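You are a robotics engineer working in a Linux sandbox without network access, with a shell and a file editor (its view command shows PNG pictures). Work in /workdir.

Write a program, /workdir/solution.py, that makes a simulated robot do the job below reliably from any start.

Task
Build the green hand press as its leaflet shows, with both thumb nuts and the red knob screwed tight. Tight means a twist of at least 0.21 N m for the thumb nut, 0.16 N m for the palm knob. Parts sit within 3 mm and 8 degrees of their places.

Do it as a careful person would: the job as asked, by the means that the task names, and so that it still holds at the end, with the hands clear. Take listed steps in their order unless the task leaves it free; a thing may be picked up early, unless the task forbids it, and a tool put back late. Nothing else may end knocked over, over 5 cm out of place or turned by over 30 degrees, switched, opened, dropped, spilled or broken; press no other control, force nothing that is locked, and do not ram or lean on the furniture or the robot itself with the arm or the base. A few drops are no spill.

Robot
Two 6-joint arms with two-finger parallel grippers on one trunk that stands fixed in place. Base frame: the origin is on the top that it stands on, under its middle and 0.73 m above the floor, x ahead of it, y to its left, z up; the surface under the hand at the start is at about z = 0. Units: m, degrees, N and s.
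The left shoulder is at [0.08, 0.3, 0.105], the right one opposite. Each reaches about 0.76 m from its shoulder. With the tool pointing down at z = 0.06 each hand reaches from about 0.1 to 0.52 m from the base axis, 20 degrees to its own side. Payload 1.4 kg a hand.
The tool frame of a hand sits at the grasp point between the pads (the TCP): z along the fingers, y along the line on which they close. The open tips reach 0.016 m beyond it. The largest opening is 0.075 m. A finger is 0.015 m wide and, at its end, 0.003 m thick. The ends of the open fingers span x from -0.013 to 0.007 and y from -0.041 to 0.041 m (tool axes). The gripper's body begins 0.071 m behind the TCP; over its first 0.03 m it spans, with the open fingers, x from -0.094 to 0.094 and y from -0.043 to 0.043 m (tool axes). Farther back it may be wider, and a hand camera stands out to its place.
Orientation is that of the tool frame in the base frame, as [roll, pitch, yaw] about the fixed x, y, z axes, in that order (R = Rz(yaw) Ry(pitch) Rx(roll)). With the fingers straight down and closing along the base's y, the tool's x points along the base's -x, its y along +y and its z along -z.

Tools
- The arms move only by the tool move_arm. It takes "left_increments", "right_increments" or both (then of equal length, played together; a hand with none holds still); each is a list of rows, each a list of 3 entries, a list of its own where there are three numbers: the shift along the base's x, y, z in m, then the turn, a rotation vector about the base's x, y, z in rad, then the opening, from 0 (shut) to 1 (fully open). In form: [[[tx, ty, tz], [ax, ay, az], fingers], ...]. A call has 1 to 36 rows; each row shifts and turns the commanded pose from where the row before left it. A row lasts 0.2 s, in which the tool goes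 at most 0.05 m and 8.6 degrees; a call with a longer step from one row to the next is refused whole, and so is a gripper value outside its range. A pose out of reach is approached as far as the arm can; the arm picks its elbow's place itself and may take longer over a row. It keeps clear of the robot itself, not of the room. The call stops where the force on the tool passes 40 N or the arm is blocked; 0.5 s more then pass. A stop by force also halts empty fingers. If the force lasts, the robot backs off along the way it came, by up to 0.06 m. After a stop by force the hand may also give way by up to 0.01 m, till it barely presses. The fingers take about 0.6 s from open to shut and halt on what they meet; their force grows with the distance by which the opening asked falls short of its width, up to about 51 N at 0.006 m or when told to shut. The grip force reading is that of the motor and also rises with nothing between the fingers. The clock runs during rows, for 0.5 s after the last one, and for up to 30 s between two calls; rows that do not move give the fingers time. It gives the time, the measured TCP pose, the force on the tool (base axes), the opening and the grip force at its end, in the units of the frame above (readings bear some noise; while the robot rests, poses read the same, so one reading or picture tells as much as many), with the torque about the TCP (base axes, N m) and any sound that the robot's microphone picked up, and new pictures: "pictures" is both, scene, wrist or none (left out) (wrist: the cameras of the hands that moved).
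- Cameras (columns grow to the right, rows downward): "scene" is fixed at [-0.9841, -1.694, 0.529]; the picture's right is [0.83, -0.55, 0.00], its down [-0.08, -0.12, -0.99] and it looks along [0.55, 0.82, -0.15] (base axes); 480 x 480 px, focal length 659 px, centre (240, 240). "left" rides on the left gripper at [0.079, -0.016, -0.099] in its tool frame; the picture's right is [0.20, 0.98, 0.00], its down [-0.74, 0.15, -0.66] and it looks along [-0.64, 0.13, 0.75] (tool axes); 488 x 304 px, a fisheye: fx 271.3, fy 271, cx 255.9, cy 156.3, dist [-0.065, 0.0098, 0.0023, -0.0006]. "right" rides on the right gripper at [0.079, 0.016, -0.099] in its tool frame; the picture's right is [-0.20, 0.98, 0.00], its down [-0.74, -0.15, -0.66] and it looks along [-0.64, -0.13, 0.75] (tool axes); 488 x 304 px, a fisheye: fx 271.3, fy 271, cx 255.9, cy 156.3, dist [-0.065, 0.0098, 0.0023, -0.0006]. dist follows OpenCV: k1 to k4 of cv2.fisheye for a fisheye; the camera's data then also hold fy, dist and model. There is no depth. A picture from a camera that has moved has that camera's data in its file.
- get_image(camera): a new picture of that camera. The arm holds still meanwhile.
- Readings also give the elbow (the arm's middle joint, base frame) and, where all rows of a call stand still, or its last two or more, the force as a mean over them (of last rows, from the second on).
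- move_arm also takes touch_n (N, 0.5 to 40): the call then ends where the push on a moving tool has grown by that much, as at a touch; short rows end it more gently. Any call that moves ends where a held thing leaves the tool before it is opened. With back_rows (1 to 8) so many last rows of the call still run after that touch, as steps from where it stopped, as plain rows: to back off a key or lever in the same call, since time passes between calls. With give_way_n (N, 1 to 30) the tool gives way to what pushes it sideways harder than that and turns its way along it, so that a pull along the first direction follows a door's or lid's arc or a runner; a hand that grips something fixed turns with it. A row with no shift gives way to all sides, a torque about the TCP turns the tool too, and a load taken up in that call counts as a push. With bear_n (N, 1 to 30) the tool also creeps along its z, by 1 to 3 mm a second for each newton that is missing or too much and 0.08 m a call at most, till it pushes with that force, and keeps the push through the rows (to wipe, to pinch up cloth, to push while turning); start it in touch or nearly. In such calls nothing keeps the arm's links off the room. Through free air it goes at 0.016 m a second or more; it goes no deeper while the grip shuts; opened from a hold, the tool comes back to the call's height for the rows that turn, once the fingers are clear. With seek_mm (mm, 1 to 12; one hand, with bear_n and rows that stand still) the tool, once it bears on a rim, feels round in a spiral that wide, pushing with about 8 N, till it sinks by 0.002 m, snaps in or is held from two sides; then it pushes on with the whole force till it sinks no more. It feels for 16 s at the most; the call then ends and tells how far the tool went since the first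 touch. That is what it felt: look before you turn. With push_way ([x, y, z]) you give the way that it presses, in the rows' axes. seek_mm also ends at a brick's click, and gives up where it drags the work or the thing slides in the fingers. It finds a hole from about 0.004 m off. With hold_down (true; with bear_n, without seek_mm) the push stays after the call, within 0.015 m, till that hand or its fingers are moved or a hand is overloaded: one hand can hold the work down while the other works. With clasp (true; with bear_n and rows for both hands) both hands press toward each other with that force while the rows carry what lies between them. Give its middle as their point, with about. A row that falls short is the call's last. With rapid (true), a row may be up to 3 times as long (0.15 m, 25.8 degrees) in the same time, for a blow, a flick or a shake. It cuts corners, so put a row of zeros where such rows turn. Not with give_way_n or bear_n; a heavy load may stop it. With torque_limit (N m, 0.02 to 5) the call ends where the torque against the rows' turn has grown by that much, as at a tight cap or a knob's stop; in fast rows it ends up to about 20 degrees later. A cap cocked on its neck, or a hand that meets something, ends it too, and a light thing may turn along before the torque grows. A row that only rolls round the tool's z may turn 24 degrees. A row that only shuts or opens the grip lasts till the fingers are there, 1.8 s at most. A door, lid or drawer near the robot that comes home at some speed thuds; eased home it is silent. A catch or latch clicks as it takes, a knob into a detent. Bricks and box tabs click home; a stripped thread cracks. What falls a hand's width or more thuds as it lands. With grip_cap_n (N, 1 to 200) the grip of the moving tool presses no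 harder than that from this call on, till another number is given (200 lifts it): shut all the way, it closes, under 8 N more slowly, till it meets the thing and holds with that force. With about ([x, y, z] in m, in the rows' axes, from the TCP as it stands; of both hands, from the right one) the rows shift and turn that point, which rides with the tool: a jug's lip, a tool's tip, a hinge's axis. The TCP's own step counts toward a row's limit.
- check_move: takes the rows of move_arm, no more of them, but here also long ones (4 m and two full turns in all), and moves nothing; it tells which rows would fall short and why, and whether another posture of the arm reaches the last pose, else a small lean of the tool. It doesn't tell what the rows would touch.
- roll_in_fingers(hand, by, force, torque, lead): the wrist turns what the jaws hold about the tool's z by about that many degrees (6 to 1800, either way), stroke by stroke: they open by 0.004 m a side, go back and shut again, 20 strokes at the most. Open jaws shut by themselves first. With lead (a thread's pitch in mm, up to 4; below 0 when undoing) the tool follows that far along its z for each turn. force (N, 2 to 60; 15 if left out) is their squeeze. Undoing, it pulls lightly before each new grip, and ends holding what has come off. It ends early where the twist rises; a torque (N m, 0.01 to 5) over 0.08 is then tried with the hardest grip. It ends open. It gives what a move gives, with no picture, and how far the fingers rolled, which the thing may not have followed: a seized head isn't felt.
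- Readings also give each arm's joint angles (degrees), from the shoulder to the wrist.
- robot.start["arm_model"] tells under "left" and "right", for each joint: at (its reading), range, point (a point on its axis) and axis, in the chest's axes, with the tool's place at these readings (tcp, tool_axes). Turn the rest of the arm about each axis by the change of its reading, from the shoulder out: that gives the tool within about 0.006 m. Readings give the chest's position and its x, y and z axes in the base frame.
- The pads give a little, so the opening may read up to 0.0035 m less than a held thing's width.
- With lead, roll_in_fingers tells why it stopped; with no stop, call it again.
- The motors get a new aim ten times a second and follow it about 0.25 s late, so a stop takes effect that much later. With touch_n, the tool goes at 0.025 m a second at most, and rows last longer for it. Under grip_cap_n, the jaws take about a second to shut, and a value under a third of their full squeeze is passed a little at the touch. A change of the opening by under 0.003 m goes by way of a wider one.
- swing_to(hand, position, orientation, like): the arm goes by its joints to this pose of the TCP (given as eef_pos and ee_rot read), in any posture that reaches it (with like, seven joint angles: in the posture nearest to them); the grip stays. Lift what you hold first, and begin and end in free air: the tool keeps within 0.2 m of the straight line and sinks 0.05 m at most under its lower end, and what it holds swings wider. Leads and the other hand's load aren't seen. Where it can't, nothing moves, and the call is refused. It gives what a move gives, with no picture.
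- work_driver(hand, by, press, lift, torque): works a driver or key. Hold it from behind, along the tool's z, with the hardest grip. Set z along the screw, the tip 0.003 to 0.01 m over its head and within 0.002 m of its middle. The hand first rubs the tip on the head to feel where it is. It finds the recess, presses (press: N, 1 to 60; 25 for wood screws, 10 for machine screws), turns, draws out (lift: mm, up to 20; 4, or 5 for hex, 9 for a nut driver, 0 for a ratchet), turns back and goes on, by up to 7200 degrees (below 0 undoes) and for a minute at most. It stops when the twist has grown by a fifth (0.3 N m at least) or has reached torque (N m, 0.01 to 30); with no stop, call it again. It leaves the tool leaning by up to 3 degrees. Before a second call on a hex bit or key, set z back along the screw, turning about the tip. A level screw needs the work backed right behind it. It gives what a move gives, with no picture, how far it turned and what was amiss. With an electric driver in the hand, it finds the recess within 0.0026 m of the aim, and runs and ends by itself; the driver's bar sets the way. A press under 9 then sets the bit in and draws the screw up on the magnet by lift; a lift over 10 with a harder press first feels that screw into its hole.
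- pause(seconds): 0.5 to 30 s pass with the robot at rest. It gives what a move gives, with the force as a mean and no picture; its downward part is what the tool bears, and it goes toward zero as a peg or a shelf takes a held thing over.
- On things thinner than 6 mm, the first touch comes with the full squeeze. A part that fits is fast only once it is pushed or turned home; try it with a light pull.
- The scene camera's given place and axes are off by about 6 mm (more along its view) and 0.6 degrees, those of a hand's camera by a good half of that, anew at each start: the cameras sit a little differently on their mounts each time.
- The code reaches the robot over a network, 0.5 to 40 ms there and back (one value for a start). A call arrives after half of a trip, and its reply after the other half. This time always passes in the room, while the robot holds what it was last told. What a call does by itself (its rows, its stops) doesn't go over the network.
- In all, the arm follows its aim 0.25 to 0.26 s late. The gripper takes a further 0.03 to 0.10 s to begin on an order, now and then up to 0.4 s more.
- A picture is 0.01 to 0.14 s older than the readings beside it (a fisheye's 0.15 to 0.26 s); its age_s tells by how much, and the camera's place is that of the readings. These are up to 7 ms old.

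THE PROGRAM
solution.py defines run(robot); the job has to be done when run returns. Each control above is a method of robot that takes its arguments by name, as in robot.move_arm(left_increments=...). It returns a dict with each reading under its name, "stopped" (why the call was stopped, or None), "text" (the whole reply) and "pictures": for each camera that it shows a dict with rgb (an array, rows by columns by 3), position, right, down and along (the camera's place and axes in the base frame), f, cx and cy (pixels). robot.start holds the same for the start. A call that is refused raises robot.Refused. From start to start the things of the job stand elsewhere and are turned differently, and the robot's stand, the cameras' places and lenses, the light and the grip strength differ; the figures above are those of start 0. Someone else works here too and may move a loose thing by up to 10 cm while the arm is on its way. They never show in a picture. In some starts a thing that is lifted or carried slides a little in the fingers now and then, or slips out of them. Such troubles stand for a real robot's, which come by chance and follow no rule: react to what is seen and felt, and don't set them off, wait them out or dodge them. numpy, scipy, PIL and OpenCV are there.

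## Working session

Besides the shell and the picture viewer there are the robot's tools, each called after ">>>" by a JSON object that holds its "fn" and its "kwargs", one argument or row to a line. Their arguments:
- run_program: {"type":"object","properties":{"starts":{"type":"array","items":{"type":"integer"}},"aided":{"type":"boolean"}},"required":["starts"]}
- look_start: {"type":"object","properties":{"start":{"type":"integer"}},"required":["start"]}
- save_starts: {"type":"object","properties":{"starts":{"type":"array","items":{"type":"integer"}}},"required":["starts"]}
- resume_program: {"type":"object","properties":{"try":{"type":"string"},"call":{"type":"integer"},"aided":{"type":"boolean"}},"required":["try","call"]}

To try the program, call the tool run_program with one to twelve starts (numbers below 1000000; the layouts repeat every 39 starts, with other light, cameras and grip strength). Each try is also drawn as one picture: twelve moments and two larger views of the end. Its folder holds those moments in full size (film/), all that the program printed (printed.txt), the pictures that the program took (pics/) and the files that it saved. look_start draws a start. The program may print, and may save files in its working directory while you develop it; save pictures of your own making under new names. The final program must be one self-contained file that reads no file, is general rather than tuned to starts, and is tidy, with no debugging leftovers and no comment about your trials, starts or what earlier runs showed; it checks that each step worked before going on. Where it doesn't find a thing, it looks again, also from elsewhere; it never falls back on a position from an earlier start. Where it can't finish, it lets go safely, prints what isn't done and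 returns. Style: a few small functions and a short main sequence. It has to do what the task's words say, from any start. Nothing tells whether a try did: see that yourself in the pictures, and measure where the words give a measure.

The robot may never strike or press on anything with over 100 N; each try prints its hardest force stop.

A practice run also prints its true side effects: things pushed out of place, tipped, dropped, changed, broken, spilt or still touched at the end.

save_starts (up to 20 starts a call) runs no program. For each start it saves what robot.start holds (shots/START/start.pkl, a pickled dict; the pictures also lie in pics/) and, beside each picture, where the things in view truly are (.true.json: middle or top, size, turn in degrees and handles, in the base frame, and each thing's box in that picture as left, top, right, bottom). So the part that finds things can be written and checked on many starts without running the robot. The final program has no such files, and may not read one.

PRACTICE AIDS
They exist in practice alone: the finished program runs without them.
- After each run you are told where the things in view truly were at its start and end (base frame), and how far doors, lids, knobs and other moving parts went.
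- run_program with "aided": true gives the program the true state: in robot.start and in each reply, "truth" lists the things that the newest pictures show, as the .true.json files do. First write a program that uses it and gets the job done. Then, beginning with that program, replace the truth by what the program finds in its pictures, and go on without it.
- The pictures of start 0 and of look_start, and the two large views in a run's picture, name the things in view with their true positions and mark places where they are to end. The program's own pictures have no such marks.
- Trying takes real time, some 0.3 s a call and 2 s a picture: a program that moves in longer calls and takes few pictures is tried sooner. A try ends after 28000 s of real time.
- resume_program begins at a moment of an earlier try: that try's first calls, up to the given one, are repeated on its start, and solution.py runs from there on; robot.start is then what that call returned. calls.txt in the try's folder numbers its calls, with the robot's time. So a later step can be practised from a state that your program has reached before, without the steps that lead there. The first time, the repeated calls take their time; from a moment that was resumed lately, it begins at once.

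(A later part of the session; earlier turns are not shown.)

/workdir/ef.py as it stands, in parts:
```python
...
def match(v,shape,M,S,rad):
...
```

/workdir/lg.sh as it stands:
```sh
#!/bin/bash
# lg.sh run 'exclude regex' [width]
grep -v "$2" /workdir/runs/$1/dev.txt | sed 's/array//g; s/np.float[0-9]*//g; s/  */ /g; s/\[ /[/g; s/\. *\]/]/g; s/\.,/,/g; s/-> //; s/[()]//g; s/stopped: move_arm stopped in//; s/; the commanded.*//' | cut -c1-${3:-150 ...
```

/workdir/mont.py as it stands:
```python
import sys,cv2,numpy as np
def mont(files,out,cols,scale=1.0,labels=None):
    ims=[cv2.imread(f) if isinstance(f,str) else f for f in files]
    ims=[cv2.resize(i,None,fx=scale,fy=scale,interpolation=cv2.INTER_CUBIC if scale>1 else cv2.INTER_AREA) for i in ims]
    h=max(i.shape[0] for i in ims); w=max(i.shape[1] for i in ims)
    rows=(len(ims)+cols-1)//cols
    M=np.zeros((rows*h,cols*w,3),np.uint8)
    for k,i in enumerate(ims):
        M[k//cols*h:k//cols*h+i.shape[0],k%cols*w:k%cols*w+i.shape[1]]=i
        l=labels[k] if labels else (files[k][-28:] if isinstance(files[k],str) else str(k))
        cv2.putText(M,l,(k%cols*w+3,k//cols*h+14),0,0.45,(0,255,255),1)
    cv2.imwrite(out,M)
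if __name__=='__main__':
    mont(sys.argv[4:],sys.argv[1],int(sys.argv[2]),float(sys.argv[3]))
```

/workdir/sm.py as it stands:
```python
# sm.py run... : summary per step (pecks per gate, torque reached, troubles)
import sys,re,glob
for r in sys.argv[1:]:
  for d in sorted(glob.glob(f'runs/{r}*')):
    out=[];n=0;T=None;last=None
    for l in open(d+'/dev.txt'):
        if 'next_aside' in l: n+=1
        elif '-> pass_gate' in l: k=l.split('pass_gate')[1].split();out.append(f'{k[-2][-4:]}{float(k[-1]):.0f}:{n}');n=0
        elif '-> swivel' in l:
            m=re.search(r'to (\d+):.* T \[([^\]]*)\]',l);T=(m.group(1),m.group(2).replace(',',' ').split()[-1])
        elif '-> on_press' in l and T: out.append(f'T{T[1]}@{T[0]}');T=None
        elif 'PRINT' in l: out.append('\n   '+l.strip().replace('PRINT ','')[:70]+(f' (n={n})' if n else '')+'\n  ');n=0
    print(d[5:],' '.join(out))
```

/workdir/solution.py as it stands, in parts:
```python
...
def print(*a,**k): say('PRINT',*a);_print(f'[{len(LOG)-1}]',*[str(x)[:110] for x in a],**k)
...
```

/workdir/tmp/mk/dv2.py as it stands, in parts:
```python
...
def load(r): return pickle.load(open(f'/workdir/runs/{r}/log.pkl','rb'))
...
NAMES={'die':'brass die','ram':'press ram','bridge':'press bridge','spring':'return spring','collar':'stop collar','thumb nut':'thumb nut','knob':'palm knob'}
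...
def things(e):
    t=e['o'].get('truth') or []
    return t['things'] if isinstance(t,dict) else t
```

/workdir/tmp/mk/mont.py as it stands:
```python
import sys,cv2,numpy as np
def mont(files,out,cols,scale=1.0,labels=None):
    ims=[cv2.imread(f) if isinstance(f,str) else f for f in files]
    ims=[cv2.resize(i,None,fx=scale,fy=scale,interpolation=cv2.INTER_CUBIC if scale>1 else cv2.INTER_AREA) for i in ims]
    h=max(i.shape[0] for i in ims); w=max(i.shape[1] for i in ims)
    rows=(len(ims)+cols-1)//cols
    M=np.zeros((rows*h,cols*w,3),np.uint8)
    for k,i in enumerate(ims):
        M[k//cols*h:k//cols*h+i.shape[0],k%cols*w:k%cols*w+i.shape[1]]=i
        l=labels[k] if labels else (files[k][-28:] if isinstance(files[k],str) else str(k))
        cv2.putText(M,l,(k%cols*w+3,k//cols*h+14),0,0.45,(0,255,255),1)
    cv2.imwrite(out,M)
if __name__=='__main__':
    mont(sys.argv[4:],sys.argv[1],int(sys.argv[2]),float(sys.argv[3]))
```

```bash
cd /workdir; python3 sm.py 037 | cut -c1-330; ./lg.sh 037_start81 'settle' 220 | awk -F'[][]' '$2>=60 && $2<=100' | head -50
```

```text
037_start81 
   [76] the die slipped out of the fingers (n=1)
   
   [138] a die is missing
   
   [199] a die is missing
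   
   [263] no die was found
   
   [320] a die is missing
   
   [382] a die is missing
   
   [447] no die was found
   
   [511] a die is missing
   
   [576] a die is missing
   
   [635] no die was found
   
   [635] built 0 cpu 216.396049626
  
037_start84 
   [81] the die slipped out of the fingers
   die29:1 ring121:1 ring96:2 ring121:1 ring96:2 ram111:1 ram86:3 llar121:1 llar96:1 llar121:1 llar96:1 idge147:1 idge136:1 idge121:1 
   [547] the thumb nut slipped out of the fingers
   nut121:2 T0.53@12 nut121:2 T0.54@12 knob147:2 T0.58@14 
   [922] built 10 cpu 180.794502247
  
037_start85 die29:1 ring121:1 ring96:1 ring121:1 ring96:1 ram111:1 ram86:1 llar121:1 llar96:1 llar121:1 llar96:1 idge147:1 idge136:1 idge121:1 nut121:2 T0.51@36 nut121:2 T0.55@18 knob147:2 T0.62@14 
   [767] built 10 cpu 134.263223546
  
037_start86 die29:1 ring121:1 ring96:1 ring121:1 ring96:2 ram111:1 ram86:1 llar121:1 llar96:1 llar121:1 llar96:2 idge147:3 idge136:1 idge121:1 nut121:2 T0.5@48 nut121:2 T0.52@18 knob147:6 T0.55@10 
   [874] built 10 cpu 156.122644381
  
037_start87 die29:1 ring121:1 ring96:1 
   [149] the spring slipped out of the fingers
   ring121:1 ring96:1 ram111:1 ram86:1 llar121:1 llar96:2 llar121:1 llar96:1 idge147:1 idge136:1 idge121:1 nut121:2 T0.49@8 nut121:2 T0.5@8 knob147:17 
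   [889] the hand did not get down to the knob
   T0.78@16 
   [957] built 10 cpu 185.530206742
  
037_start88 
   [61] the die is not where it was seen
   die29:1 ring121:1 ring96:3 ring121:1 ring96:2 ram111:1 ram86:1 llar121:1 llar96:2 llar121:1 llar96:1 idge147:1 idge136:1 idge121:1 nut121:2 T0.5@10 nut121:3 T0.53@12 knob147:6 T0.66@14 
   [849] built 10 cpu 149.425424368
  
037_start89 die29:1 ring121:1 ring96:1 ring121:1 ring96:2 ram111:1 ram86:2 llar121:1 llar96:2 llar121:1 llar96:1 idge147:1 idge136:1 idge121:1 nut121:2 T0.55@12 nut121:2 T0.53@36 knob147:2 T0.68@12 
   [745] built 10 cpu 130.498303309
  
037_start90 die29:1 ring121:1 ring96:2 ring121:1 ring96:1 ram111:1 ram86:1 llar121:1 llar96:2 llar121:1 llar96:1 idge147:1 idge136:1 idge121:1 nut121:2 T0.48@16 nut121:2 T0.59@22 
   [938] the knob did not go on (n=20)
   knob147:2 T0.76@20 
   [1103] built 10 cpu 207.175972661
  
037_start93 die29:1 ring121:1 ring96:1 ring121:1 ring96:1 ram111:1 ram86:1 llar121:1 llar96:1 llar121:1 llar96:1 idge147:1 idge136:1 idge121:1 nut121:2 T0.57@48 nut121:2 T0.52@28 knob147:18 T0.55@16 
   [904] built 10 cpu 156.525617921
  
037_start94 die29:1 ring121:1 ring96:1 ring121:1 ring96:1 ram111:1 ram86:4 llar121:1 llar96:1 llar121:1 llar96:1 idge147:1 idge136:3 idge121:1 
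   [433] the thumb nut slipped out of the fingers
   nut121:2 T0.53@26 nut121:2 T0.55@12 knob147:2 T0.78@20 
   [814] built 10 cpu 155.132788312
  
037_start95 die29:1 ring121:1 ring96:1 ring121:1 ring96:1 ram111:1 ram86:3 llar121:1 llar96:1 llar121:1 llar96:1 idge147:1 idge136:1 idge121:1 nut121:2 T0.54@16 nut121:3 T0.5@16 knob147:5 T0.71@16 
   [756] built 10 cpu 133.092053182
  
037_start97 die29:1 ring121:1 ring96:1 ring121:1 ring96:1 ram111:1 ram86:1 llar121:1 llar96:2 llar121:1 llar96:1 idge147:1 idge136:9 idge121:1 nut121:2 T0.49@30 
   [599] the hand did not get down to the thumb nut
   
   [634] the arm was stopped on its way: left hand out of reach, approach
   nut121:2 T0.55@16 knob147:3 T0.53@18 
   [921] built 10 cpu 153.374923338
  
[62] fit die q0.91 n178 moved [2.33 0.3 -1.6 0.19 0.17 -1.69]
[62] fit die q0.92 n178 moved [1.66 -0.1 -1.94 0.17 0.17 0.16]
[62] locate die [409.03 418.11 -1.58 0.27 0.18 8.3 ] true [411, 416, 8], -171.0, 0
[62] pick die 121.4
[74] fit die q0.87 n145 moved [0.19 0.02 -3.32 0.05 0.73 -0.22]
[74] fit die q0.87 n134 moved [0.38 0.07 -3.47 0.09 0.67 -0.18]
[74] fit base q0.82 n133 moved [0.21 -1. 0.36 -0.13 -0.06 -0.16]
[74] sight [-6.07 1.59 117.46 -0.13 1.41 -0.56] F [-0.3 0.1 -2.6] true [350, 194, 125], 89.0, 2 t143.3 in hand [2.54 0.03 23.26 -179.96 -20.89 -179.95] gap 35.7
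[74] next_aside 0 [0. 0. 0]
[76] PRINT the die slipped out of the fingers
[76] take_stock die 148.2
[76] retire 148.2
[82] fit base q0.68 n264 moved [0.23 0.57 1.81 0.23 -0.17 0.1 ]
[82] fit die q0.13 n119 moved [0.21 -0.46 0.56 0.05 0.01 -0.01]
[82] on_press die False true [321, 193, 26], 90.0, 0 t164.6
[87] fit base q0.64 n198 moved [0.47 0.43 -1.04 -0.03 -0.16 -0.13]
[87] fit die q0.06 n78 moved [-0.06 -0. -0.17 -0. -0.01 0.02]
[87] on_press die False true [321, 193, 26], 90.0, 0 t176.7
```

View /workdir/runs/037_start81/film.png

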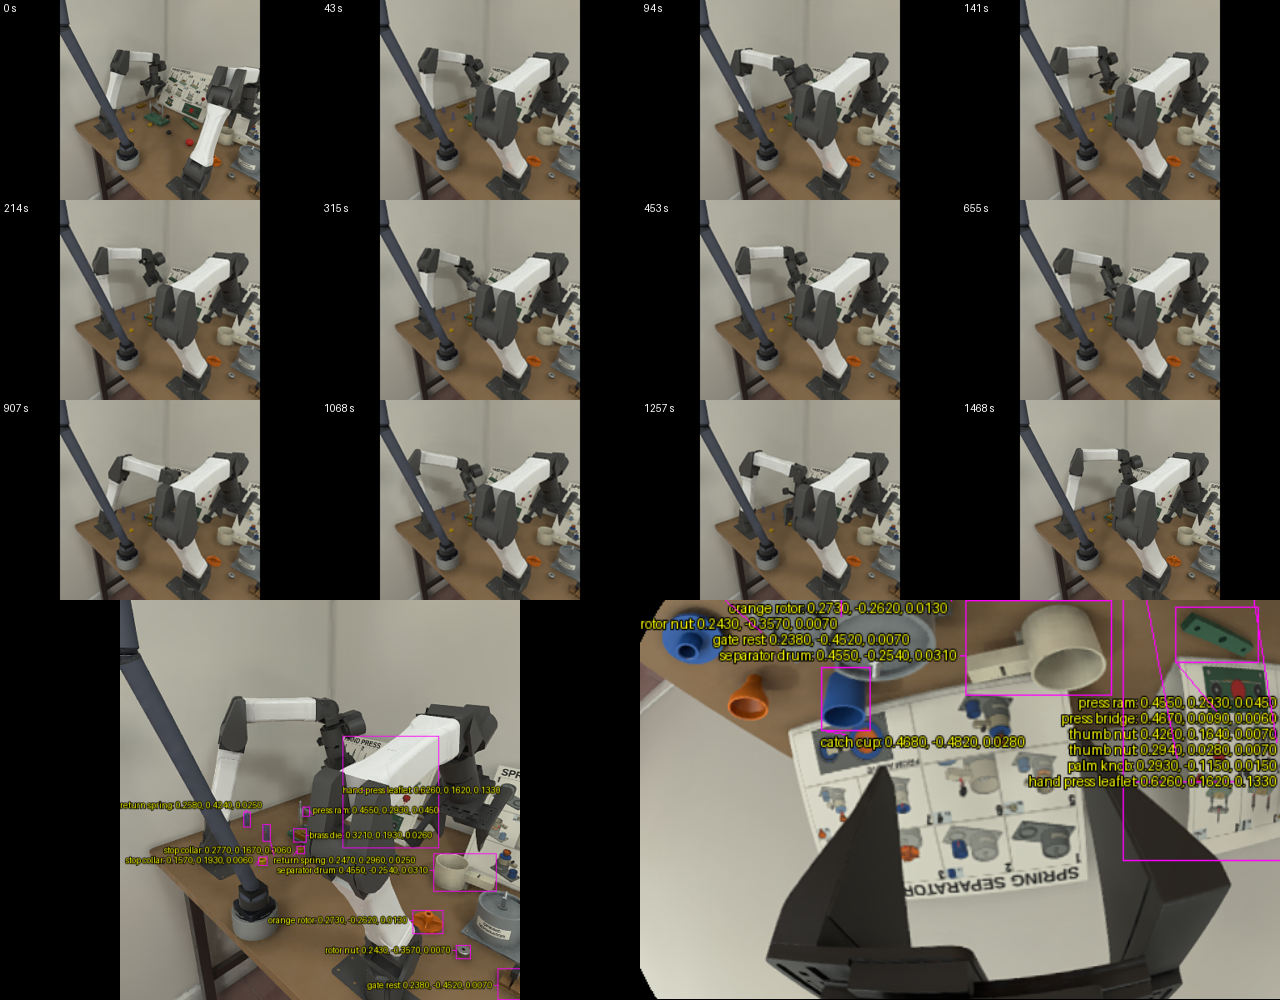

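```bash
cd /workdir; for s in 87 90 93; do echo == $s; n=$(grep -n 'pick knob' runs/037_start$s/dev.txt | head -1 | cut -d: -f1); tail -n +$n runs/037_start$s/dev.txt | grep -E 'sight|next_aside|pass_gate|PRINT|stopped' | sed -E 's/array\(//; s/ +/ /g; s/ in hand.*//' | cut -c1-150 | head -34; done
```

```text
== 87
[696] -> sight [ 7.42 -0.95 156.17 0.29 -11.76 0.07] F [-0.8 0.8 -1. ] true ([300., 135., 171.]), 64.0, 4) t1177.9
[696] -> next_aside 0 [0. 0. 0.]
[701] -> sight [ 0.54 5.5 149.35 -0.31 -9.31 0. ] F [0. 0.1 0.5] true ([298., 144., 164.]), 65.0, 2) t1188.1
[705] -> sight [ 0.62 5.21 145.85 -0.27 -7.79 0.06] F [ 1.4 -0.7 20.1] true ([298., 144., 161.]), 65.0, 1) t1194.2
[706] -> next_aside 1 [0. 0. 0.]
[709] -> sight [ 0.89 0.48 148.31 -0.46 -8.86 0. ] F [-0.4 0.3 -0.1] true ([296., 140., 163.]), 65.0, 2) t1200.9
[713] -> sight [ -4.13 -0.15 145.53 -0.4 -12.32 0.04] F [ 0.5 -0.6 14.9] true ([291., 142., 160.]), 65.0, 16) t1207.0
[714] -> next_aside 2 [0. 0. 0.]
[718] -> sight [ 0.79 0.04 148.53 -0.75 -14.68 0.04] F [-0.2 -0.3 0. ] true ([295., 140., 162.]), 65.0, 18) t1216.7
[722] -> sight [ -0.68 -1.6 144.09 -1.23 -13.08 0.07] F [ 2.9 -2.6 20.4] true ([293., 139., 158.]), 66.0, 7) t1222.0
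[723] -> next_aside 3 [0. 0. 0.]
[728] -> sight [ 0.97 0.39 147.75 -0.75 -14.74 0.02] F [-1.8 1. -1.3] true ([296., 140., 162.]), 66.0, 8) t1234.7
[732] -> sight [ 0.11 -1.35 144.17 -1.19 -12.86 -0.03] F [ 1.7 -2.1 18. ] true ([294., 139., 158.]), 66.0, 6) t1240.2
[733] -> next_aside 4 [0.25 0. 0. ]
[736] -> sight [ 0.12 0.54 148.45 -1.09 -14.61 0.02] F [ 0.9 -0.6 -0.1] true ([295., 141., 162.]), 67.0, 8) t1246.7
[739] -> sight [ 1.32 0.54 147.65 -1.04 -14.54 0.05] F [-0.7 1. -0.3] true ([296., 140., 162.]), 67.0, 8) t1252.4
[743] -> sight [ 0.6 -1.15 143.88 -1.45 -12.74 0.08] F [ 1.8 -2.6 19.4] true ([294., 139., 158.]), 67.0, 6) t1257.8
[744] -> next_aside 5 [0.25 0. 0. ]
[748] -> sight [ 1.82 1.08 147.11 -1.03 -14.28 0.08] F [-2. 0.4 0.4] true ([297., 140., 161.]), 67.0, 7) t1268.0
[752] -> sight [ 0.1 -0.01 144.12 -1.55 -12.44 0.07] F [ 2.3 -2.9 17.9] true ([295., 139., 158.]), 68.0, 5) t1273.5
[753] -> next_aside 6 [0.5 0. 0. ]
[758] -> sight [ 2.37 0.23 146.61 -1.21 -14.38 0.01] F [-0.6 -0.7 -0.7] true ([297., 140., 160.]), 68.0, 7) t1286.4
[762] -> sight [ -0.09 -0.34 144.16 -1.68 -12.67 0.04] F [ 2.4 -1.8 22. ] true ([295., 139., 158.]), 68.0, 5) t1292.2
[763] -> next_aside 7 [0.5 0. 0. ]
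[766] -> sight [ 1.85 0.09 146.26 -1.23 -14.23 0.08] F [-1.4 1.2 0.3] true ([296., 140., 160.]), 73.0, 7) t1298.7
[770] -> sight [ 0.7 -0.55 144.13 -1.75 -12.83 0.04] F [ 1.4 -2.8 20.7] true ([295., 139., 158.]), 73.0, 6) t1304.8
[771] -> next_aside 8 [0.75 0. 0. ]
[776] -> sight [ 3.21 1.42 147.24 -1.63 -14.48 0.07] F [-1. 0.7 -0.1] true ([298., 140., 161.]), 73.0, 7) t1317.9
[779] -> sight [ 2.31 1. 147.18 -1.7 -14.46 0.04] F [-0.1 1.1 -0.4] true ([297., 140., 161.]), 74.0, 7) t1323.5
[783] -> sight [ 1.2 -0.78 144.02 -1.85 -12.65 0.03] F [ 2.3 -1. 18.9] true ([296., 139., 158.]), 75.0, 6) t1329.4
[784] -> next_aside 9 [0.75 0.25 0. ]
[787] -> sight [ 2.59 0.77 147.03 -1.91 -14.08 0.03] F [-1.1 0.3 0.4] true ([297., 140., 161.]), 75.0, 7) t1335.2
[791] -> sight [ 1.2 -0.45 143.96 -1.97 -12.54 0.03] F [ 3.1 -2.1 19.7] true ([296., 139., 158.]), 75.0, 6) t1341.5
[792] -> next_aside 10 [1. 0.25 0. ]
== 90
[665] -> sight [ 6.27 1.6 153.24 0.11 -0.97 0.03] F [-0.4 0.5 -1.5] true ([298., 131., 169.]), 44.0, 1) t1096.8
[665] -> next_aside 0 [0. 0. 0.]
[669] -> sight [ 0.68 4.03 152.33 -0.25 -0.14 -0.02] F [-0.3 0.1 -0.2] true ([303., 135., 166.]), 44.0, 1) t1105.0
[672] -> sight [ -0.37 5.71 149.22 -0.3 -0.17 0.02] F [ 1.9 -0.3 -0.4] true ([304., 137., 164.]), 44.0, 0) t1110.0
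[676] -> sight [ -2.47 5.8 148.16 1.41 0.56 -0.01] F [-2.1 -4.7 18.2] true ([304., 138., 162.]), 44.0, 1) t1114.8
[677] -> next_aside 1 [0. 0. 0.]
[683] -> sight [ -1. 1.32 151.3 -0.21 -0.05 -0.05] F [ 0.9 -1.5 1.1] true ([299., 139., 166.]), 44.0, 1) t1128.1
[686] -> sight [ -1.35 -0.4 151.96 -0.11 -0.16 0.03] F [ 1.2 -0.6 0.4] true ([298., 140., 166.]), 44.0, 1) t1132.9
[690] -> sight [ 0.35 -1.21 146.25 1.04 -12.73 -0.04] F [-0.9 -4.2 13.4] true ([298., 141., 161.]), 44.0, 1) t1138.0
[691] -> next_aside 2 [ 0.5 -0.25 0. ]
[695] -> sight [ 1.38 2.7 149.21 3.43 -1.75 0.02] F [ 0.1 -1.2 -0.1] true ([300., 136., 164.]), 43.0, 10) t1145.5
[698] -> sight [ 0.32 0.69 150.64 3.43 -1.72 -0.02] F [-0.3 -1.2 -0.5] true ([298., 138., 165.]), 43.0, 10) t1148.0
[702] -> sight [-11.65 2.43 149.31 3.56 2.07 -0.02] F [-1.8 -0.7 10.1] true ([304., 148., 163.]), 43.0, 13) t1155.0
[703] -> next_aside 3 [ 0.5 -0.25 0. ]
[707] -> sight [ -7.05 -1.43 154.64 3.75 -0.66 -0.04] F [-0.9 -0.4 0. ] true ([299., 146., 169.]), 42.0, 11) t1161.7
[712] -> sight [ -2.55 -0.85 148.73 2.37 -1. -0. ] F [ 0.1 -1. 0.7] true ([298., 140., 163.]), 41.0, 10) t1168.6
[715] -> sight [ -2.58 -1.72 150.71 2.61 -1.16 -0. ] F [-0.2 -1. -0.2] true ([297., 141., 165.]), 41.0, 10) t1171.1
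[719] -> sight [ -3.91 3. 147.91 2.51 0.85 -0.01] F [-7.2 1.8 12.1] true ([302., 140., 162.]), 41.0, 8) t1177.4
[720] -> next_aside 4 [ 0.5 -0.25 0. ]
[723] -> sight [ -2.32 0.53 153.11 3.11 -0.35 -0.01] F [-0.1 0.6 -0.5] true ([299., 140., 167.]), 41.0, 7) t1180.6
[726] -> sight [ -3.8 0.25 152.86 3.28 -0.75 -0. ] F [ 0.7 -0.9 -0.4] true ([299., 141., 168.]), 41.0, 7) t1182.9
[729] -> sight [ -3.6 -0.16 152.6 3.19 -0.61 0.03] F [ 0.2 -0.2 -0.4] true ([299., 142., 168.]), 41.0, 7) t1185.1
[733] -> sight [ -3.12 4.42 147.4 1.84 0.82 -0.01] F [-3.8 -0.4 10.8] true ([303., 139., 162.]), 40.0, 8) t1191.1
[734] -> next_aside 5 [ 0.5 -0.25 0. ]
[737] -> sight [ -1.84 0.51 151.88 2.11 -1.04 -0.07] F [ 0.4 -0.8 -0.1] true ([299., 140., 167.]), 39.0, 6) t1194.8
[740] -> sight [ -3.18 -1.3 152.13 2.21 -1.1 -0.01] F [ 1.6 -1.3 0.3] true ([298., 141., 167.]), 39.0, 6) t1197.5
[743] -> sight [ -3.18 -2.05 151.91 2.08 -0.93 0.01] F [ 1.2 -1.3 0.1] true ([297., 142., 167.]), 39.0, 6) t1200.0
[747] -> sight [ -2.32 3.25 148.07 1.46 0.96 0.01] F [-0.4 -1.3 6.8] true ([302., 139., 162.]), 38.0, 8) t1205.4
[748] -> next_aside 6 [ 0.5 -0.25 0. ]
[751] -> sight [ -2.83 0.25 151.3 2.07 -0.54 -0.03] F [ 0.6 -1.6 0.2] true ([299., 140., 167.]), 38.0, 7) t1208.7
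[754] -> sight [ -2. 0.52 151.8 2.11 -0.24 -0.01] F [ 0.5 -0.4 -1.2] true ([299., 140., 167.]), 38.0, 7) t1211.2
[757] -> sight [ -2.33 -0.36 152.9 2.23 -0.42 -0.03] F [ 0.3 -0.8 -0.7] true ([299., 141., 169.]), 38.0, 7) t1213.7
[761] -> sight [ -3.97 -0.67 146.82 0.78 0.95 0.01] F [-0.8 -2.7 7.1] true ([300., 142., 162.]), 37.0, 8) t1219.1
[762] -> next_aside 7 [ 0.5 -0.25 0. ]
== 93
[643] -> sight [ 7.54 -1.95 155.74 -0.3 -10.93 0. ] F [-1.1 0.8 -0.9] true ([349., 185., 171.]), 112.0, 1) t1078.4
[643] -> next_aside 0 [0. 0. 0.]
[649] -> sight [ -0.93 6.31 151.56 0.39 -9. -0.07] F [ 1.4 0.4 -0.2] true ([345., 195., 167.]), 112.0, 2) t1091.8
[653] -> sight [ 0.06 5.01 148.74 0.2 -8.43 -0.02] F [-0.6 0.8 -0.2] true ([346., 194., 164.]), 112.0, 2) t1100.0
[657] -> sight [ -0.5 5.62 146.26 -0.08 -7.54 -0.03] F [ 1.1 -0.6 17.8] true ([345., 194., 162.]), 112.0, 3) t1105.4
[658] -> next_aside 1 [0. 0. 0.]
[662] -> sight [ -0.45 0.9 149.39 0.07 -8.48 -0.07] F [-1.3 0.4 -0.2] true ([344., 190., 165.]), 112.0, 2) t1114.8
[666] -> sight [ 0.35 0.84 149.19 0.04 -8.39 0.02] F [-0.7 0.6 0.4] true ([344., 190., 164.]), 112.0, 2) t1123.1
[670] -> sight [ 0.88 1.42 145.99 -0.1 -7.23 -0.04] F [ 1.8 -1.1 21.9] true ([345., 189., 162.]), 112.0, 3) t1128.7
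[671] -> next_aside 2 [-0.25 -0.5 0. ]
[674] -> sight [ -0.12 0.15 149.35 -0.2 -8.42 -0.02] F [-1.5 0. 0.4] true ([343., 189., 165.]), 112.0, 2) t1134.8
[678] -> sight [ -0.14 -0.28 146.37 -0.01 -7.34 -0.06] F [ 0.3 -0.6 19.8] true ([344., 188., 162.]), 112.0, 3) t1140.4
[679] -> next_aside 3 [ 1. -1. 0.]
[682] -> sight [ 1.61 -1.6 148.79 -0.01 -8.51 -0.01] F [-1.4 -0.2 -1. ] true ([344., 187., 164.]), 112.0, 2) t1146.6
[686] -> sight [ 0.74 -1.17 145.67 -0.3 -7.45 -0.06] F [ 0.9 0. 18.1] true ([344., 187., 162.]), 112.0, 2) t1152.2
[687] -> next_aside 4 [ 1.25 -0.75 0. ]
[690] -> sight [ 2.02 -0.49 148.79 -0.12 -8.55 0.03] F [-1. 0.9 -0.9] true ([345., 188., 164.]), 112.0, 1) t1158.4
[694] -> sight [ 1.15 -0.79 146.17 -0.33 -7.43 -0. ] F [ 2.2 0.1 22.7] true ([345., 188., 162.]), 112.0, 2) t1163.8
[695] -> next_aside 5 [ 2. -0.25 0. ]
[700] -> sight [ 2.97 1.62 148.72 0.07 -8.72 -0.01] F [-1.3 -0.1 -0.5] true ([347., 189., 164.]), 112.0, 1) t1176.2
[704] -> sight [ 3.12 1.91 145.86 0.09 -7.74 -0.04] F [ 1.3 -1. 20.8] true ([347., 189., 162.]), 112.0, 2) t1181.6
[705] -> next_aside 6 [-1.5 1.5 0. ]
[708] -> sight [ -1.26 0.88 148.89 -0.03 -8.41 -0.03] F [ 0.9 -0.9 -0.2] true ([343., 190., 164.]), 112.0, 1) t1187.4
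[712] -> sight [ -2.64 0.95 146.29 -0.29 -7.36 -0.03] F [ 1.3 -1.5 23.1] true ([342., 191., 162.]), 112.0, 2) t1192.7
[713] -> next_aside 7 [ 1.75 -1. 0. ]
[717] -> sight [ 1.55 -0.05 149.29 -0.2 -8.72 -0.01] F [-0.5 -0.1 0.7] true ([345., 188., 164.]), 112.0, 1) t1199.7
[721] -> sight [ 0.99 -0.04 146.42 -0.13 -7.02 -0.1 ] F [ 0.6 -0.2 20.3] true ([345., 188., 162.]), 112.0, 2) t1205.1
[722] -> next_aside 8 [-0.75 2. 0. ]
[725] -> sight [ -0.29 1.77 148.66 -0.07 -8.43 -0.07] F [-0.6 0.5 -0.6] true ([344., 190., 163.]), 112.0, 1) t1211.1
[729] -> sight [ -1.08 2.04 146.39 -0.07 -7.27 0. ] F [ 0.4 -1. 20.6] true ([344., 191., 162.]), 112.0, 2) t1216.7
[730] -> next_aside 9 [ 2. -1.5 0. ]
[735] -> sight [ 3.61 -0.01 148.21 0.16 -8.69 -0.04] F [-0.2 -0.1 0.4] true ([347., 187., 164.]), 112.0, 1) t1226.8
[739] -> sight [ 2.88 -0.05 146.03 0.19 -7.65 -0.03] F [ 1.7 -0.5 21.7] true ([346., 187., 161.]), 112.0, 1) t1232.2
[740] -> next_aside 10 [-2.5 -0.5 0. ]
```

```bash
cd /workdir; cat show.py; for p in "87 690 700" "93 636 645" "90 683 692"; do set -- $p; ./lg.sh 037_start$1 'settle' 200 | awk -F'[][]' -v lo=$2 -v hi=$3 '$2>=lo && $2<=hi'; echo; done
```

```text
# show.py run [name filter] [first last]  -> tmp/a.png of fits
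import sys
from dv2 import *
r=sys.argv[1];L=load(r);F=pickle.load(open(f'runs/{r}/fits.pkl','rb'))
lo,hi=int(sys.argv[2]),int(sys.argv[3]);z=float(sys.argv[4]) if len(sys.argv)>4 else 2;cols=int(sys.argv[5]) if len(sys.argv)>5 else 3
ims=[];lab=[]
for i,e in enumerate(L):
    if lo<=i<=hi and e['call']=='get_image':
        p=list(e['o']['pictures'].values())[0];im=cv2.resize(cv2.convertScaleAbs(p['rgb'][:,:,::-1],alpha=1.25),None,fx=z,fy=z,interpolation=cv2.INTER_CUBIC)
        fs={f[1]:f for f in sorted(F,key=lambda f:f[2]) if f[0]==i}
        for k,f in enumerate(fs.values()):
            for u in f[3]: cv2.circle(im,tuple(((u+.5)*z*16-8).astype(int)),12,[(255,0,255),(255,255,0),(0,0,255)][k%3],-1,cv2.LINE_AA,4)
        if z>1.2: im=im[:int(230*z),int(130*z):int(390*z)]
        ims.append(im);lab.append(f'{i} '+' '.join(f'{f[1]} {f[2]:.2f}' for f in fs.values()))
mont(ims,'tmp/a.png',cols,1,lab)
[696] fit knob q0.56 n64 moved [0.08 0.16 1.5 -0. 0. -0]
[696] fit knob q0.62 n67 moved [-0.69 0.12 2. -0.07 2.25 -0]
[696] fit knob q0.16 n65 moved [-0.4 0.05 0.28 0. -1.99 -0]
[696] fit knob q0.19 n63 moved [1.37 0.02 -1.97 -0. 9.39 0]
[696] fit knob q0.68 n63 moved [-3.2 0.2 4.5 -0.08 -3.44 0]
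[696] fit knob q0.61 n67 moved [-5.1 0.14 5.41 -0.06 -3.85 0]
[696] fit knob q0.42 n69 moved [1.71 -0.35 0.33 0.12 -2.9 -0]
[696] fit knob q0.32 n73 moved [3.09 -0.38 2.27 0.12 -8.51 -0.01]
[696] fit knob q0.17 n62 moved [1.6 0.08 -1.57 -0.03 0.57 -0]
[696] fit knob q0.17 n63 moved [3.22 -0.04 -1.13 0.02 1.98 0]
[696] fit base q0.63 n577 moved [0.34 1.41 0.18 0.12 0.14 -0.19]
[696] sight [7.42 -0.95 156.17 0.29 -11.76 0.07] F [-0.8 0.8 -1] true [300, 135, 171], 64.0, 4 t1177.9 in hand [-6.22 0.21 18.09 179.94 9.62 -179.79] gap 38.7
[696] next_aside 0 [0. 0. 0]

[643] fit knob q0.53 n62 moved [-0.15 0.21 -1.45 -0. -0. -0]
[643] fit knob q0.65 n62 moved [2.07 0.13 -3.21 -0.02 -2.19 0]
[643] fit knob q0.13 n58 moved [-0.16 0.11 -0.55 -0.04 3.27 -0]
[643] fit knob q0.23 n61 moved [-0.19 0.09 -0.13 -0.08 6.04 -0]
[643] fit knob q0.74 n57 moved [-2.97 0.16 0.17 -0.01 -4.7 0]
[643] fit knob q0.65 n60 moved [-2.26 0.12 -0.05 -0.02 -7.8 0]
[643] fit knob q0.62 n63 moved [5.22 0.19 -6.62 -0.02 3.56 -0]
[643] fit knob q0.57 n62 moved [9.76 0.2 -4.45 -0. -7.32 0]
[643] fit knob q0.36 n64 moved [1.79 -0.08 4.63 -0. -1.41 0]
[643] fit knob q0.16 n62 moved [3.76 -0.23 -2.57 0.11 -4.23 -0]
[643] fit base q0.66 n578 moved [0.98 -0.1 -0.29 -0.22 -0.14 0.09]
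[643] sight [7.54 -1.95 155.74 -0.3 -10.93 0] F [-1.1 0.8 -0.9] true [349, 185, 171], 112.0, 1 t1078.4 in hand [-5.24 0.18 22.73 179.99 5.35 -179.5 ] gap 38.6
[643] next_aside 0 [0. 0. 0]

[683] fit knob q0.63 n62 moved [-0. 0. -0.23 -0. 0. 0]
[683] fit knob q0.57 n64 moved [-0.53 0.07 -0.26 -0.04 2.12 -0]
[683] fit base q0.60 n230 moved [2.17 -2.13 1.94 -0.5 0.15 -0.14]
[683] sight [-1. 1.32 151.3 -0.21 -0.05 -0.05] F [0.9 -1.5 1.1] true [299, 139, 166], 44.0, 1 t1128.1 in hand [-3.5 0.02 18.7 -179.94 10.15 -179.62] gap 38.9
[686] fit knob q0.58 n63 moved [-0.05 -0.07 0.42 0. -0. 0]
[686] fit knob q0.59 n63 moved [0.11 -0.03 0.44 -0.01 -0.79 0]
[686] fit knob q0.17 n64 moved [-1.87 -0.03 -0.69 0.01 -1.58 -0]
[686] fit knob q0.19 n66 moved [-1.65 -0.06 0.95 0.06 -3.53 -0]
[686] fit knob q0.67 n61 moved [-3.07 -0.06 5.05 -0.01 -6.46 0]
[686] fit knob q0.58 n63 moved [-3.14 0.07 4.35 -0.06 -6.91 0]
[686] fit knob q0.67 n61 moved [4.58 -0.01 -5.22 -0.04 -1.76 0]
[686] fit knob q0.60 n61 moved [3.18 -0.01 -1.62 -0.01 4.38 -0]
[686] fit knob q0.14 n61 moved [2.76 -0.16 -1.02 0.08 3.22 0]
[686] fit knob q0.15 n59 moved [1.72 -0.09 -2.5 0.02 7.61 0]
[686] fit base q0.60 n232 moved [1.99 -2.01 1.81 -0.52 0.13 -0.14]
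[686] sight [-1.35 -0.4 151.96 -0.11 -0.16 0.03] F [1.2 -0.6 0.4] true [298, 140, 166], 44.0, 1 t1132.9 in hand [-3.38 -0.05 18.3 -179.94 10.15 -179.62] gap 38.9
[687] lower to 143 [-1.65 -0.14 145.16 0.27 0.15 -0.16] F [-0.6 -2.4 7.3] true [298, 141, 161], 44.0, 1 t1135.5
[688] lower to 139 [-2.22 0.07 144.68 0.67 0.16 -0.12] F [-2.2 -3.8 14.1] true [298, 141, 161], 44.0, 1 t1137.0
[690] fit knob q0.59 n64 moved [-0.04 -0.07 -0.11 0. -0. 0]
[690] fit knob q0.63 n64 moved [-0.3 -0.06 0.04 -0. 0.37 0]
[690] fit knob q0.18 n66 moved [-1.26 -0. 1.1 0.01 -2.13 -0]
[690] fit knob q0.13 n69 moved [-2.6 0.06 3.84 0. -3.64 -0]
[690] fit knob q0.74 n62 moved [-2.82 -0.07 4.51 -0.02 -7.1 0]
[690] fit knob q0.61 n63 moved [-4.07 0.06 3.78 -0.04 -4.43 0]
[690] fit knob q0.69 n62 moved [4.44 0.1 -5.76 -0.1 -0.68 0]
[690] fit knob q0.59 n62 moved [3.24 0.03 -2.09 -0.03 4.28 -0]
[690] fit knob q0.19 n64 moved [-0.5 0.18 0.64 -0.06 -0.02 -0]
[690] fit knob q0.19 n62 moved [-0.04 0.22 -0.98 -0.09 1.84 -0]
[690] fit base q0.60 n248 moved [1.41 -2.33 0.57 -0.32 -0.01 -0.14]
[690] sight [0.35 -1.21 146.25 1.04 -12.73 -0.04] F [-0.9 -4.2 13.4] true [298, 141, 161], 44.0, 1 t1138.0 in hand [-7.25 -0.11 18.3 -179.91 22.98 -179.59] gap 38.9
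[691] lower to 153 [3.95 3.64 152.29 3.37 -2.93 -1.75] F [0.1 0. -0.1] true [300, 136, 169], 43.0, 9 t1140.6
[691] next_aside 2 [0.5 -0.25 0]
```

```bash
cd /workdir; cat dv2.py; cat > kb1.py <<'E'
from dv2 import *
ims=[];lab=[]
for r,i in [('037_start87',696),('037_start93',643),('037_start90',690),('037_start85',None)]:
    L=load(r);F=pickle.load(open(f'runs/{r}/fits.pkl','rb'))
    if i is None: i=[f[0] for f in F if f[1]=='knob'][4]
    p=list(L[i]['o']['pictures'].values())[0];z=5
    im=cv2.resize(cv2.convertScaleAbs(p['rgb'][:,:,::-1],alpha=1.5),None,fx=z,fy=z,interpolation=cv2.INTER_CUBIC)
    fs=[f for f in F if f[0]==i and f[1]=='knob'];c=fs[0][3].mean(0).astype(int)
    crop=lambda im:im[max(c[1]-42,0)*z:(c[1]+42)*z,(c[0]-50)*z:(c[0]+50)*z]
    ims.append(crop(im).copy());lab.append(f'{r} {i}')
    for f,col in [(fs[0],(255,255,0)),(max(fs[1:],key=lambda f:f[2]),(0,255,0))]:
        j=im.copy()
        for u in f[3]: cv2.circle(j,tuple(((u+.5)*z*16-8).astype(int)),20,col,-1,cv2.LINE_AA,4)
        ims.append(crop(j));lab.append(f'{f[2]:.2f}')
mont(ims,'tmp/a.png',3,1,lab)
E
python3 kb1.py
```

```text
import pickle,cv2,numpy as np
from mont import mont
np.set_printoptions(precision=2,suppress=True,linewidth=200)
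def load(r): return pickle.load(open(f'/workdir/runs/{r}/log.pkl','rb'))
def pics(L,side='left'): return [(i,e['o']['pictures'][side]) for i,e in enumerate(L) if side in (e['o'].get('pictures') or {})]
import glob,core
class Fake:
    def __init__(s,L): s.start=L[0]['o']
SURV=['008_start0','008_start6']+[f'009_start{k}' for k in(3,5,7,9,12,13,20,21,24,34)]
def views(L,arm=None,side='left'):
    arm=arm or core.Arm(Fake(L),side,core.Room());V=[]
    for i,e in enumerate(L):
        if side+'_eef_pos' in e['o']: arm.note(e['o'])
        if side in (e['o'].get('pictures') or {}):
            v=core.View(arm,e['o']['pictures'][side]);v.i=i;v.tag=e['tag'];v.truth=e['o'].get('truth');V.append(v)
    return arm,V
def truth(L):
    th={}
    for e in L:
        t=e['o'].get('truth') or []
        for x in (t['things'] if isinstance(t,dict) else t): th[(x['name'],tuple(x['centre']))]=x
    return list(th.values())
def ortho(v,z=0,res=2,x=(0,700),y=(-300,850)):
    X,Y=np.meshgrid(np.arange(x[1],x[0],-res),np.arange(y[1],y[0],-res),indexing='ij')
    uv=v.lens.project(core.apply(core.inv(v.pose),np.stack([X,Y,X*0+z],-1).astype(float))).astype(np.float32)
    return cv2.remap(v.rgb,uv,None,cv2.INTER_LINEAR)
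def draw(f,solids=None,covers=(),z=4,pad=12,crop=True,M=None):
    v=f.view;M=f.M if M is None else M
    e=core.visible_edges(v.lens,solids,M,[(o,core.inv(v.pose)@N,1.5) for o,N in covers]);uv=v.lens.project(core.apply(M,e[0]))
    im=cv2.resize(cv2.convertScaleAbs(v.rgb[:,:,::-1],alpha=1.3),None,fx=z,fy=z,interpolation=cv2.INTER_CUBIC)
    for p in uv: cv2.circle(im,tuple(((p+.5)*z*16-8).astype(int)),16,(255,0,255),-1,cv2.LINE_AA,4)
    if not crop or not len(uv): return im
    a=np.maximum(uv.min(0)-pad,0).astype(int)*z;b=(uv.max(0)+pad).astype(int)*z
    return im[a[1]:b[1],a[0]:b[0]]
def sh(M):
    return np.r_[M[:3,3],core.Rotation.from_matrix(M[:3,:3]).as_euler('xyz',degrees=True)]
NAMES={'die':'brass die','ram':'press ram','bridge':'press bridge','spring':'return spring','collar':'stop collar','thumb nut':'thumb nut','knob':'palm knob'}
PAL=dict(table=(40,70,110),green=(0,200,0),blue=(255,0,0),yellow=(0,255,255),red=(0,0,255),steel=(200,200,200),black=(120,0,120))
def classes(v):
    im=np.zeros_like(v.rgb)
    for k,c in PAL.items(): im[v.colours[k]&v.colours['usable']]=c
    return im
import base64,os
def state(run,k=0):
    """room from a checkpoint (offline)"""
    src=open('/workdir/dev/log.py').read();g=dict(vars(core));
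    exec(src[src.index('KINDS='):src.index('_fit=fit')]+src[src.index('def restore'):src.index('def save')].replace('room.arms[0].look()',''),g)
    return g['restore'](None,pickle.load(open(glob.glob(f'/workdir/runs/{run}/state_{k}_*.pkl')[0],'rb')))
def view_at(L,i,arm):
    for e in L[:i+1]:
        if arm.side+'_eef_pos' in e['o']: arm.note(e['o'])
    return core.View(arm,L[i]['o']['pictures'][arm.side])
def things(e):
    t=e['o'].get('truth') or []
    return t['things'] if isinstance(t,dict) else t
```

View /workdir/tmp/a.png

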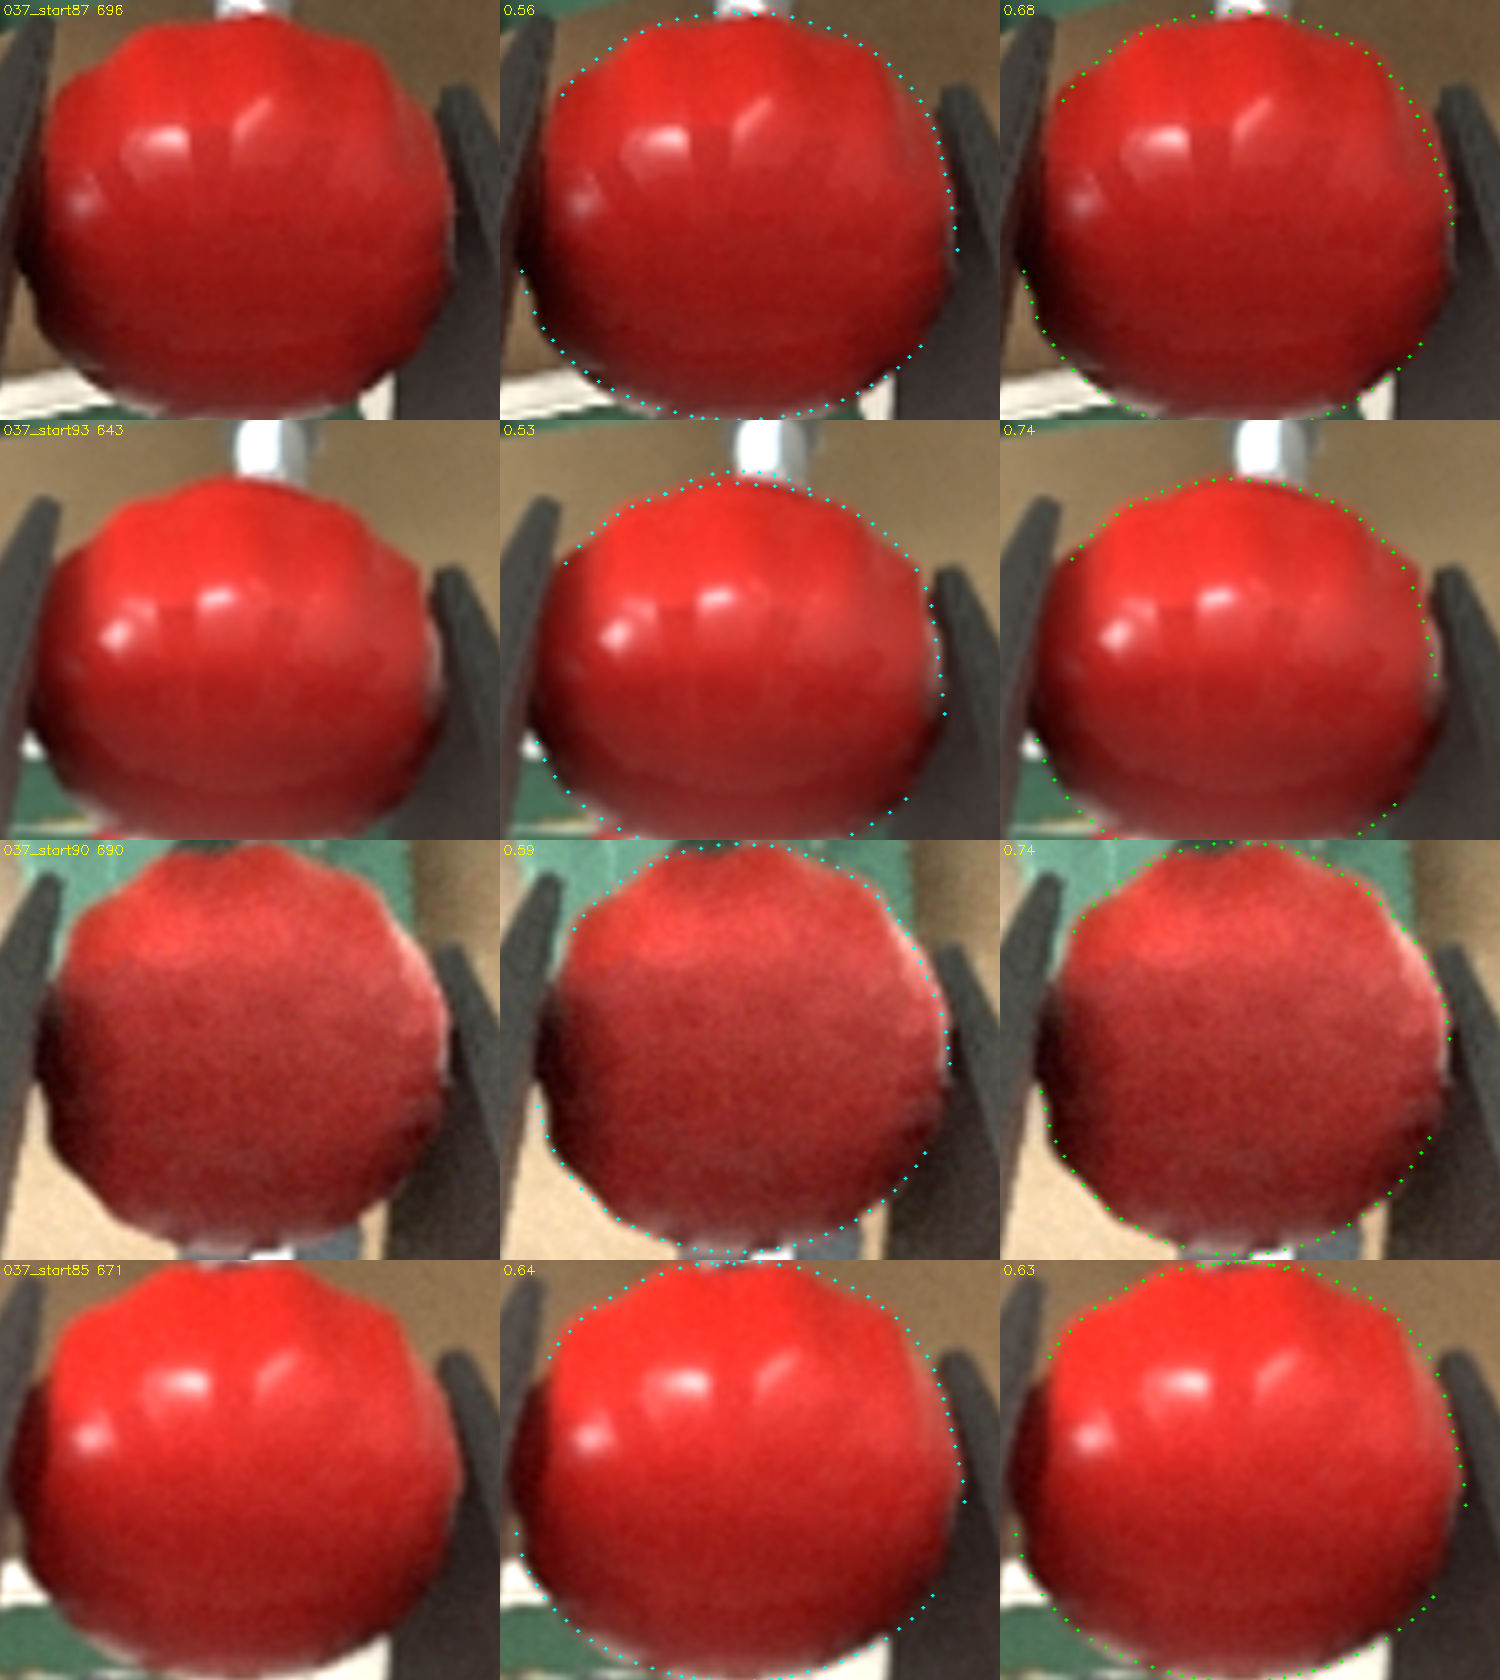

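```bash
cd /workdir; cat > sl1.py <<'E'
from dv2 import *
import re
for d in sorted(glob.glob('runs/03[01247]*')+glob.glob('runs/026*')):
    if not os.path.exists(d+'/dev.txt'): continue
    T=open(d+'/dev.txt').read().split('\n');L=None
    for k,l in enumerate(T):
        m=re.match(r'\[(\d+)\] PRINT the (.*) slipped',l)
        if m:
            L=L or load(d[5:]);i=int(m.group(1));nm=m.group(2)
            j=max(int(re.match(r'\[(\d+)',x).group(1)) for x in T[:k] if ' pick ' in x)
            o=L[i]['o'];p=np.array(o['left_eef_pos'])*1000
            def tr(rng):
                for n in rng:
                    t=[x for x in things(L[n]) if x['name']==NAMES[nm]]
                    if t: yield t
            seen=[(tuple(int(v*1000) for v in x['centre']),x['tilt']) for t in list(tr(range(i+1,min(i+45,len(L)))))[:4] for x in t]
            before={tuple(int(v*1000) for v in x['centre']) for t in tr(range(0,i)) for x in t}
            dr=[x for e in L[:60] for x in things(e) if x['name']=='separator drum'][0]['centre'];b=np.array(dr[:2])*1000+[-106,442]
            t0=[e['o']['clock'] for e in L[j:j+6] if 'clock' in e['o']][-1]
            print(d[5:],nm,'calls after pick',i-j,f"dt {o['clock']-t0:.0f}",'tool-base',(p-[*b,0]).round(),'landed',{(tuple((np.array(c)-[*b,0]).round().astype(int).tolist()),t) for c,t in seen if c not in before},(o['stopped'] or '')[:30])
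E
python3 sl1.py
```

```text
026_start13 spring calls after pick 9 dt 5 tool-base [ 23. 173.  93.] landed {((32, 171, 25), 0)} 
026_start13 thumb nut calls after pick 206 dt 277 tool-base [ -1.  49. 145.] landed set() 
026_start5 die calls after pick 8 dt 3 tool-base [ -89. -211.   63.] landed {((-80, -212, 8), 0)} 
030_start13 collar calls after pick 13 dt 13 tool-base [-91. -27. 164.] landed set() 
030_start20 spring calls after pick 48 dt 73 tool-base [ -96. -149.  200.] landed set() 
031_start20 die calls after pick 7 dt 4 tool-base [ -84. -210.   60.] landed set() 
031_start4 thumb nut calls after pick 10 dt 7 tool-base [ 97. -13. 118.] landed set() 
031_start5 thumb nut calls after pick 9 dt 5 tool-base [  21. -346.   69.] landed set() 
034_start40 spring calls after pick 11 dt 8 tool-base [-192. -282.  176.] landed {((-187, -263, 9), 90)} 
034_start40 collar calls after pick 14 dt 13 tool-base [-11.  87. 172.] landed set() 
034_start75 die calls after pick 13 dt 13 tool-base [-1.  9. 60.] landed set() 
034_start75 bridge calls after pick 8 dt 4 tool-base [-170. -161.  119.] landed set() 
037_start81 die calls after pick 14 dt 16 tool-base [10.  5. 60.] landed {((-28, 5, 26), 0)} 
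037_start84 die calls after pick 10 dt 8 tool-base [-101.   44.  150.] landed set() 
037_start84 thumb nut calls after pick 9 dt 5 tool-base [-86. -97.  58.] landed set() 
037_start87 spring calls after pick 8 dt 5 tool-base [ 95. 228. 139.] landed {((72, 232, 9), 90)} 
037_start94 thumb nut calls after pick 8 dt 5 tool-base [101. 105.  56.] landed set() 
```

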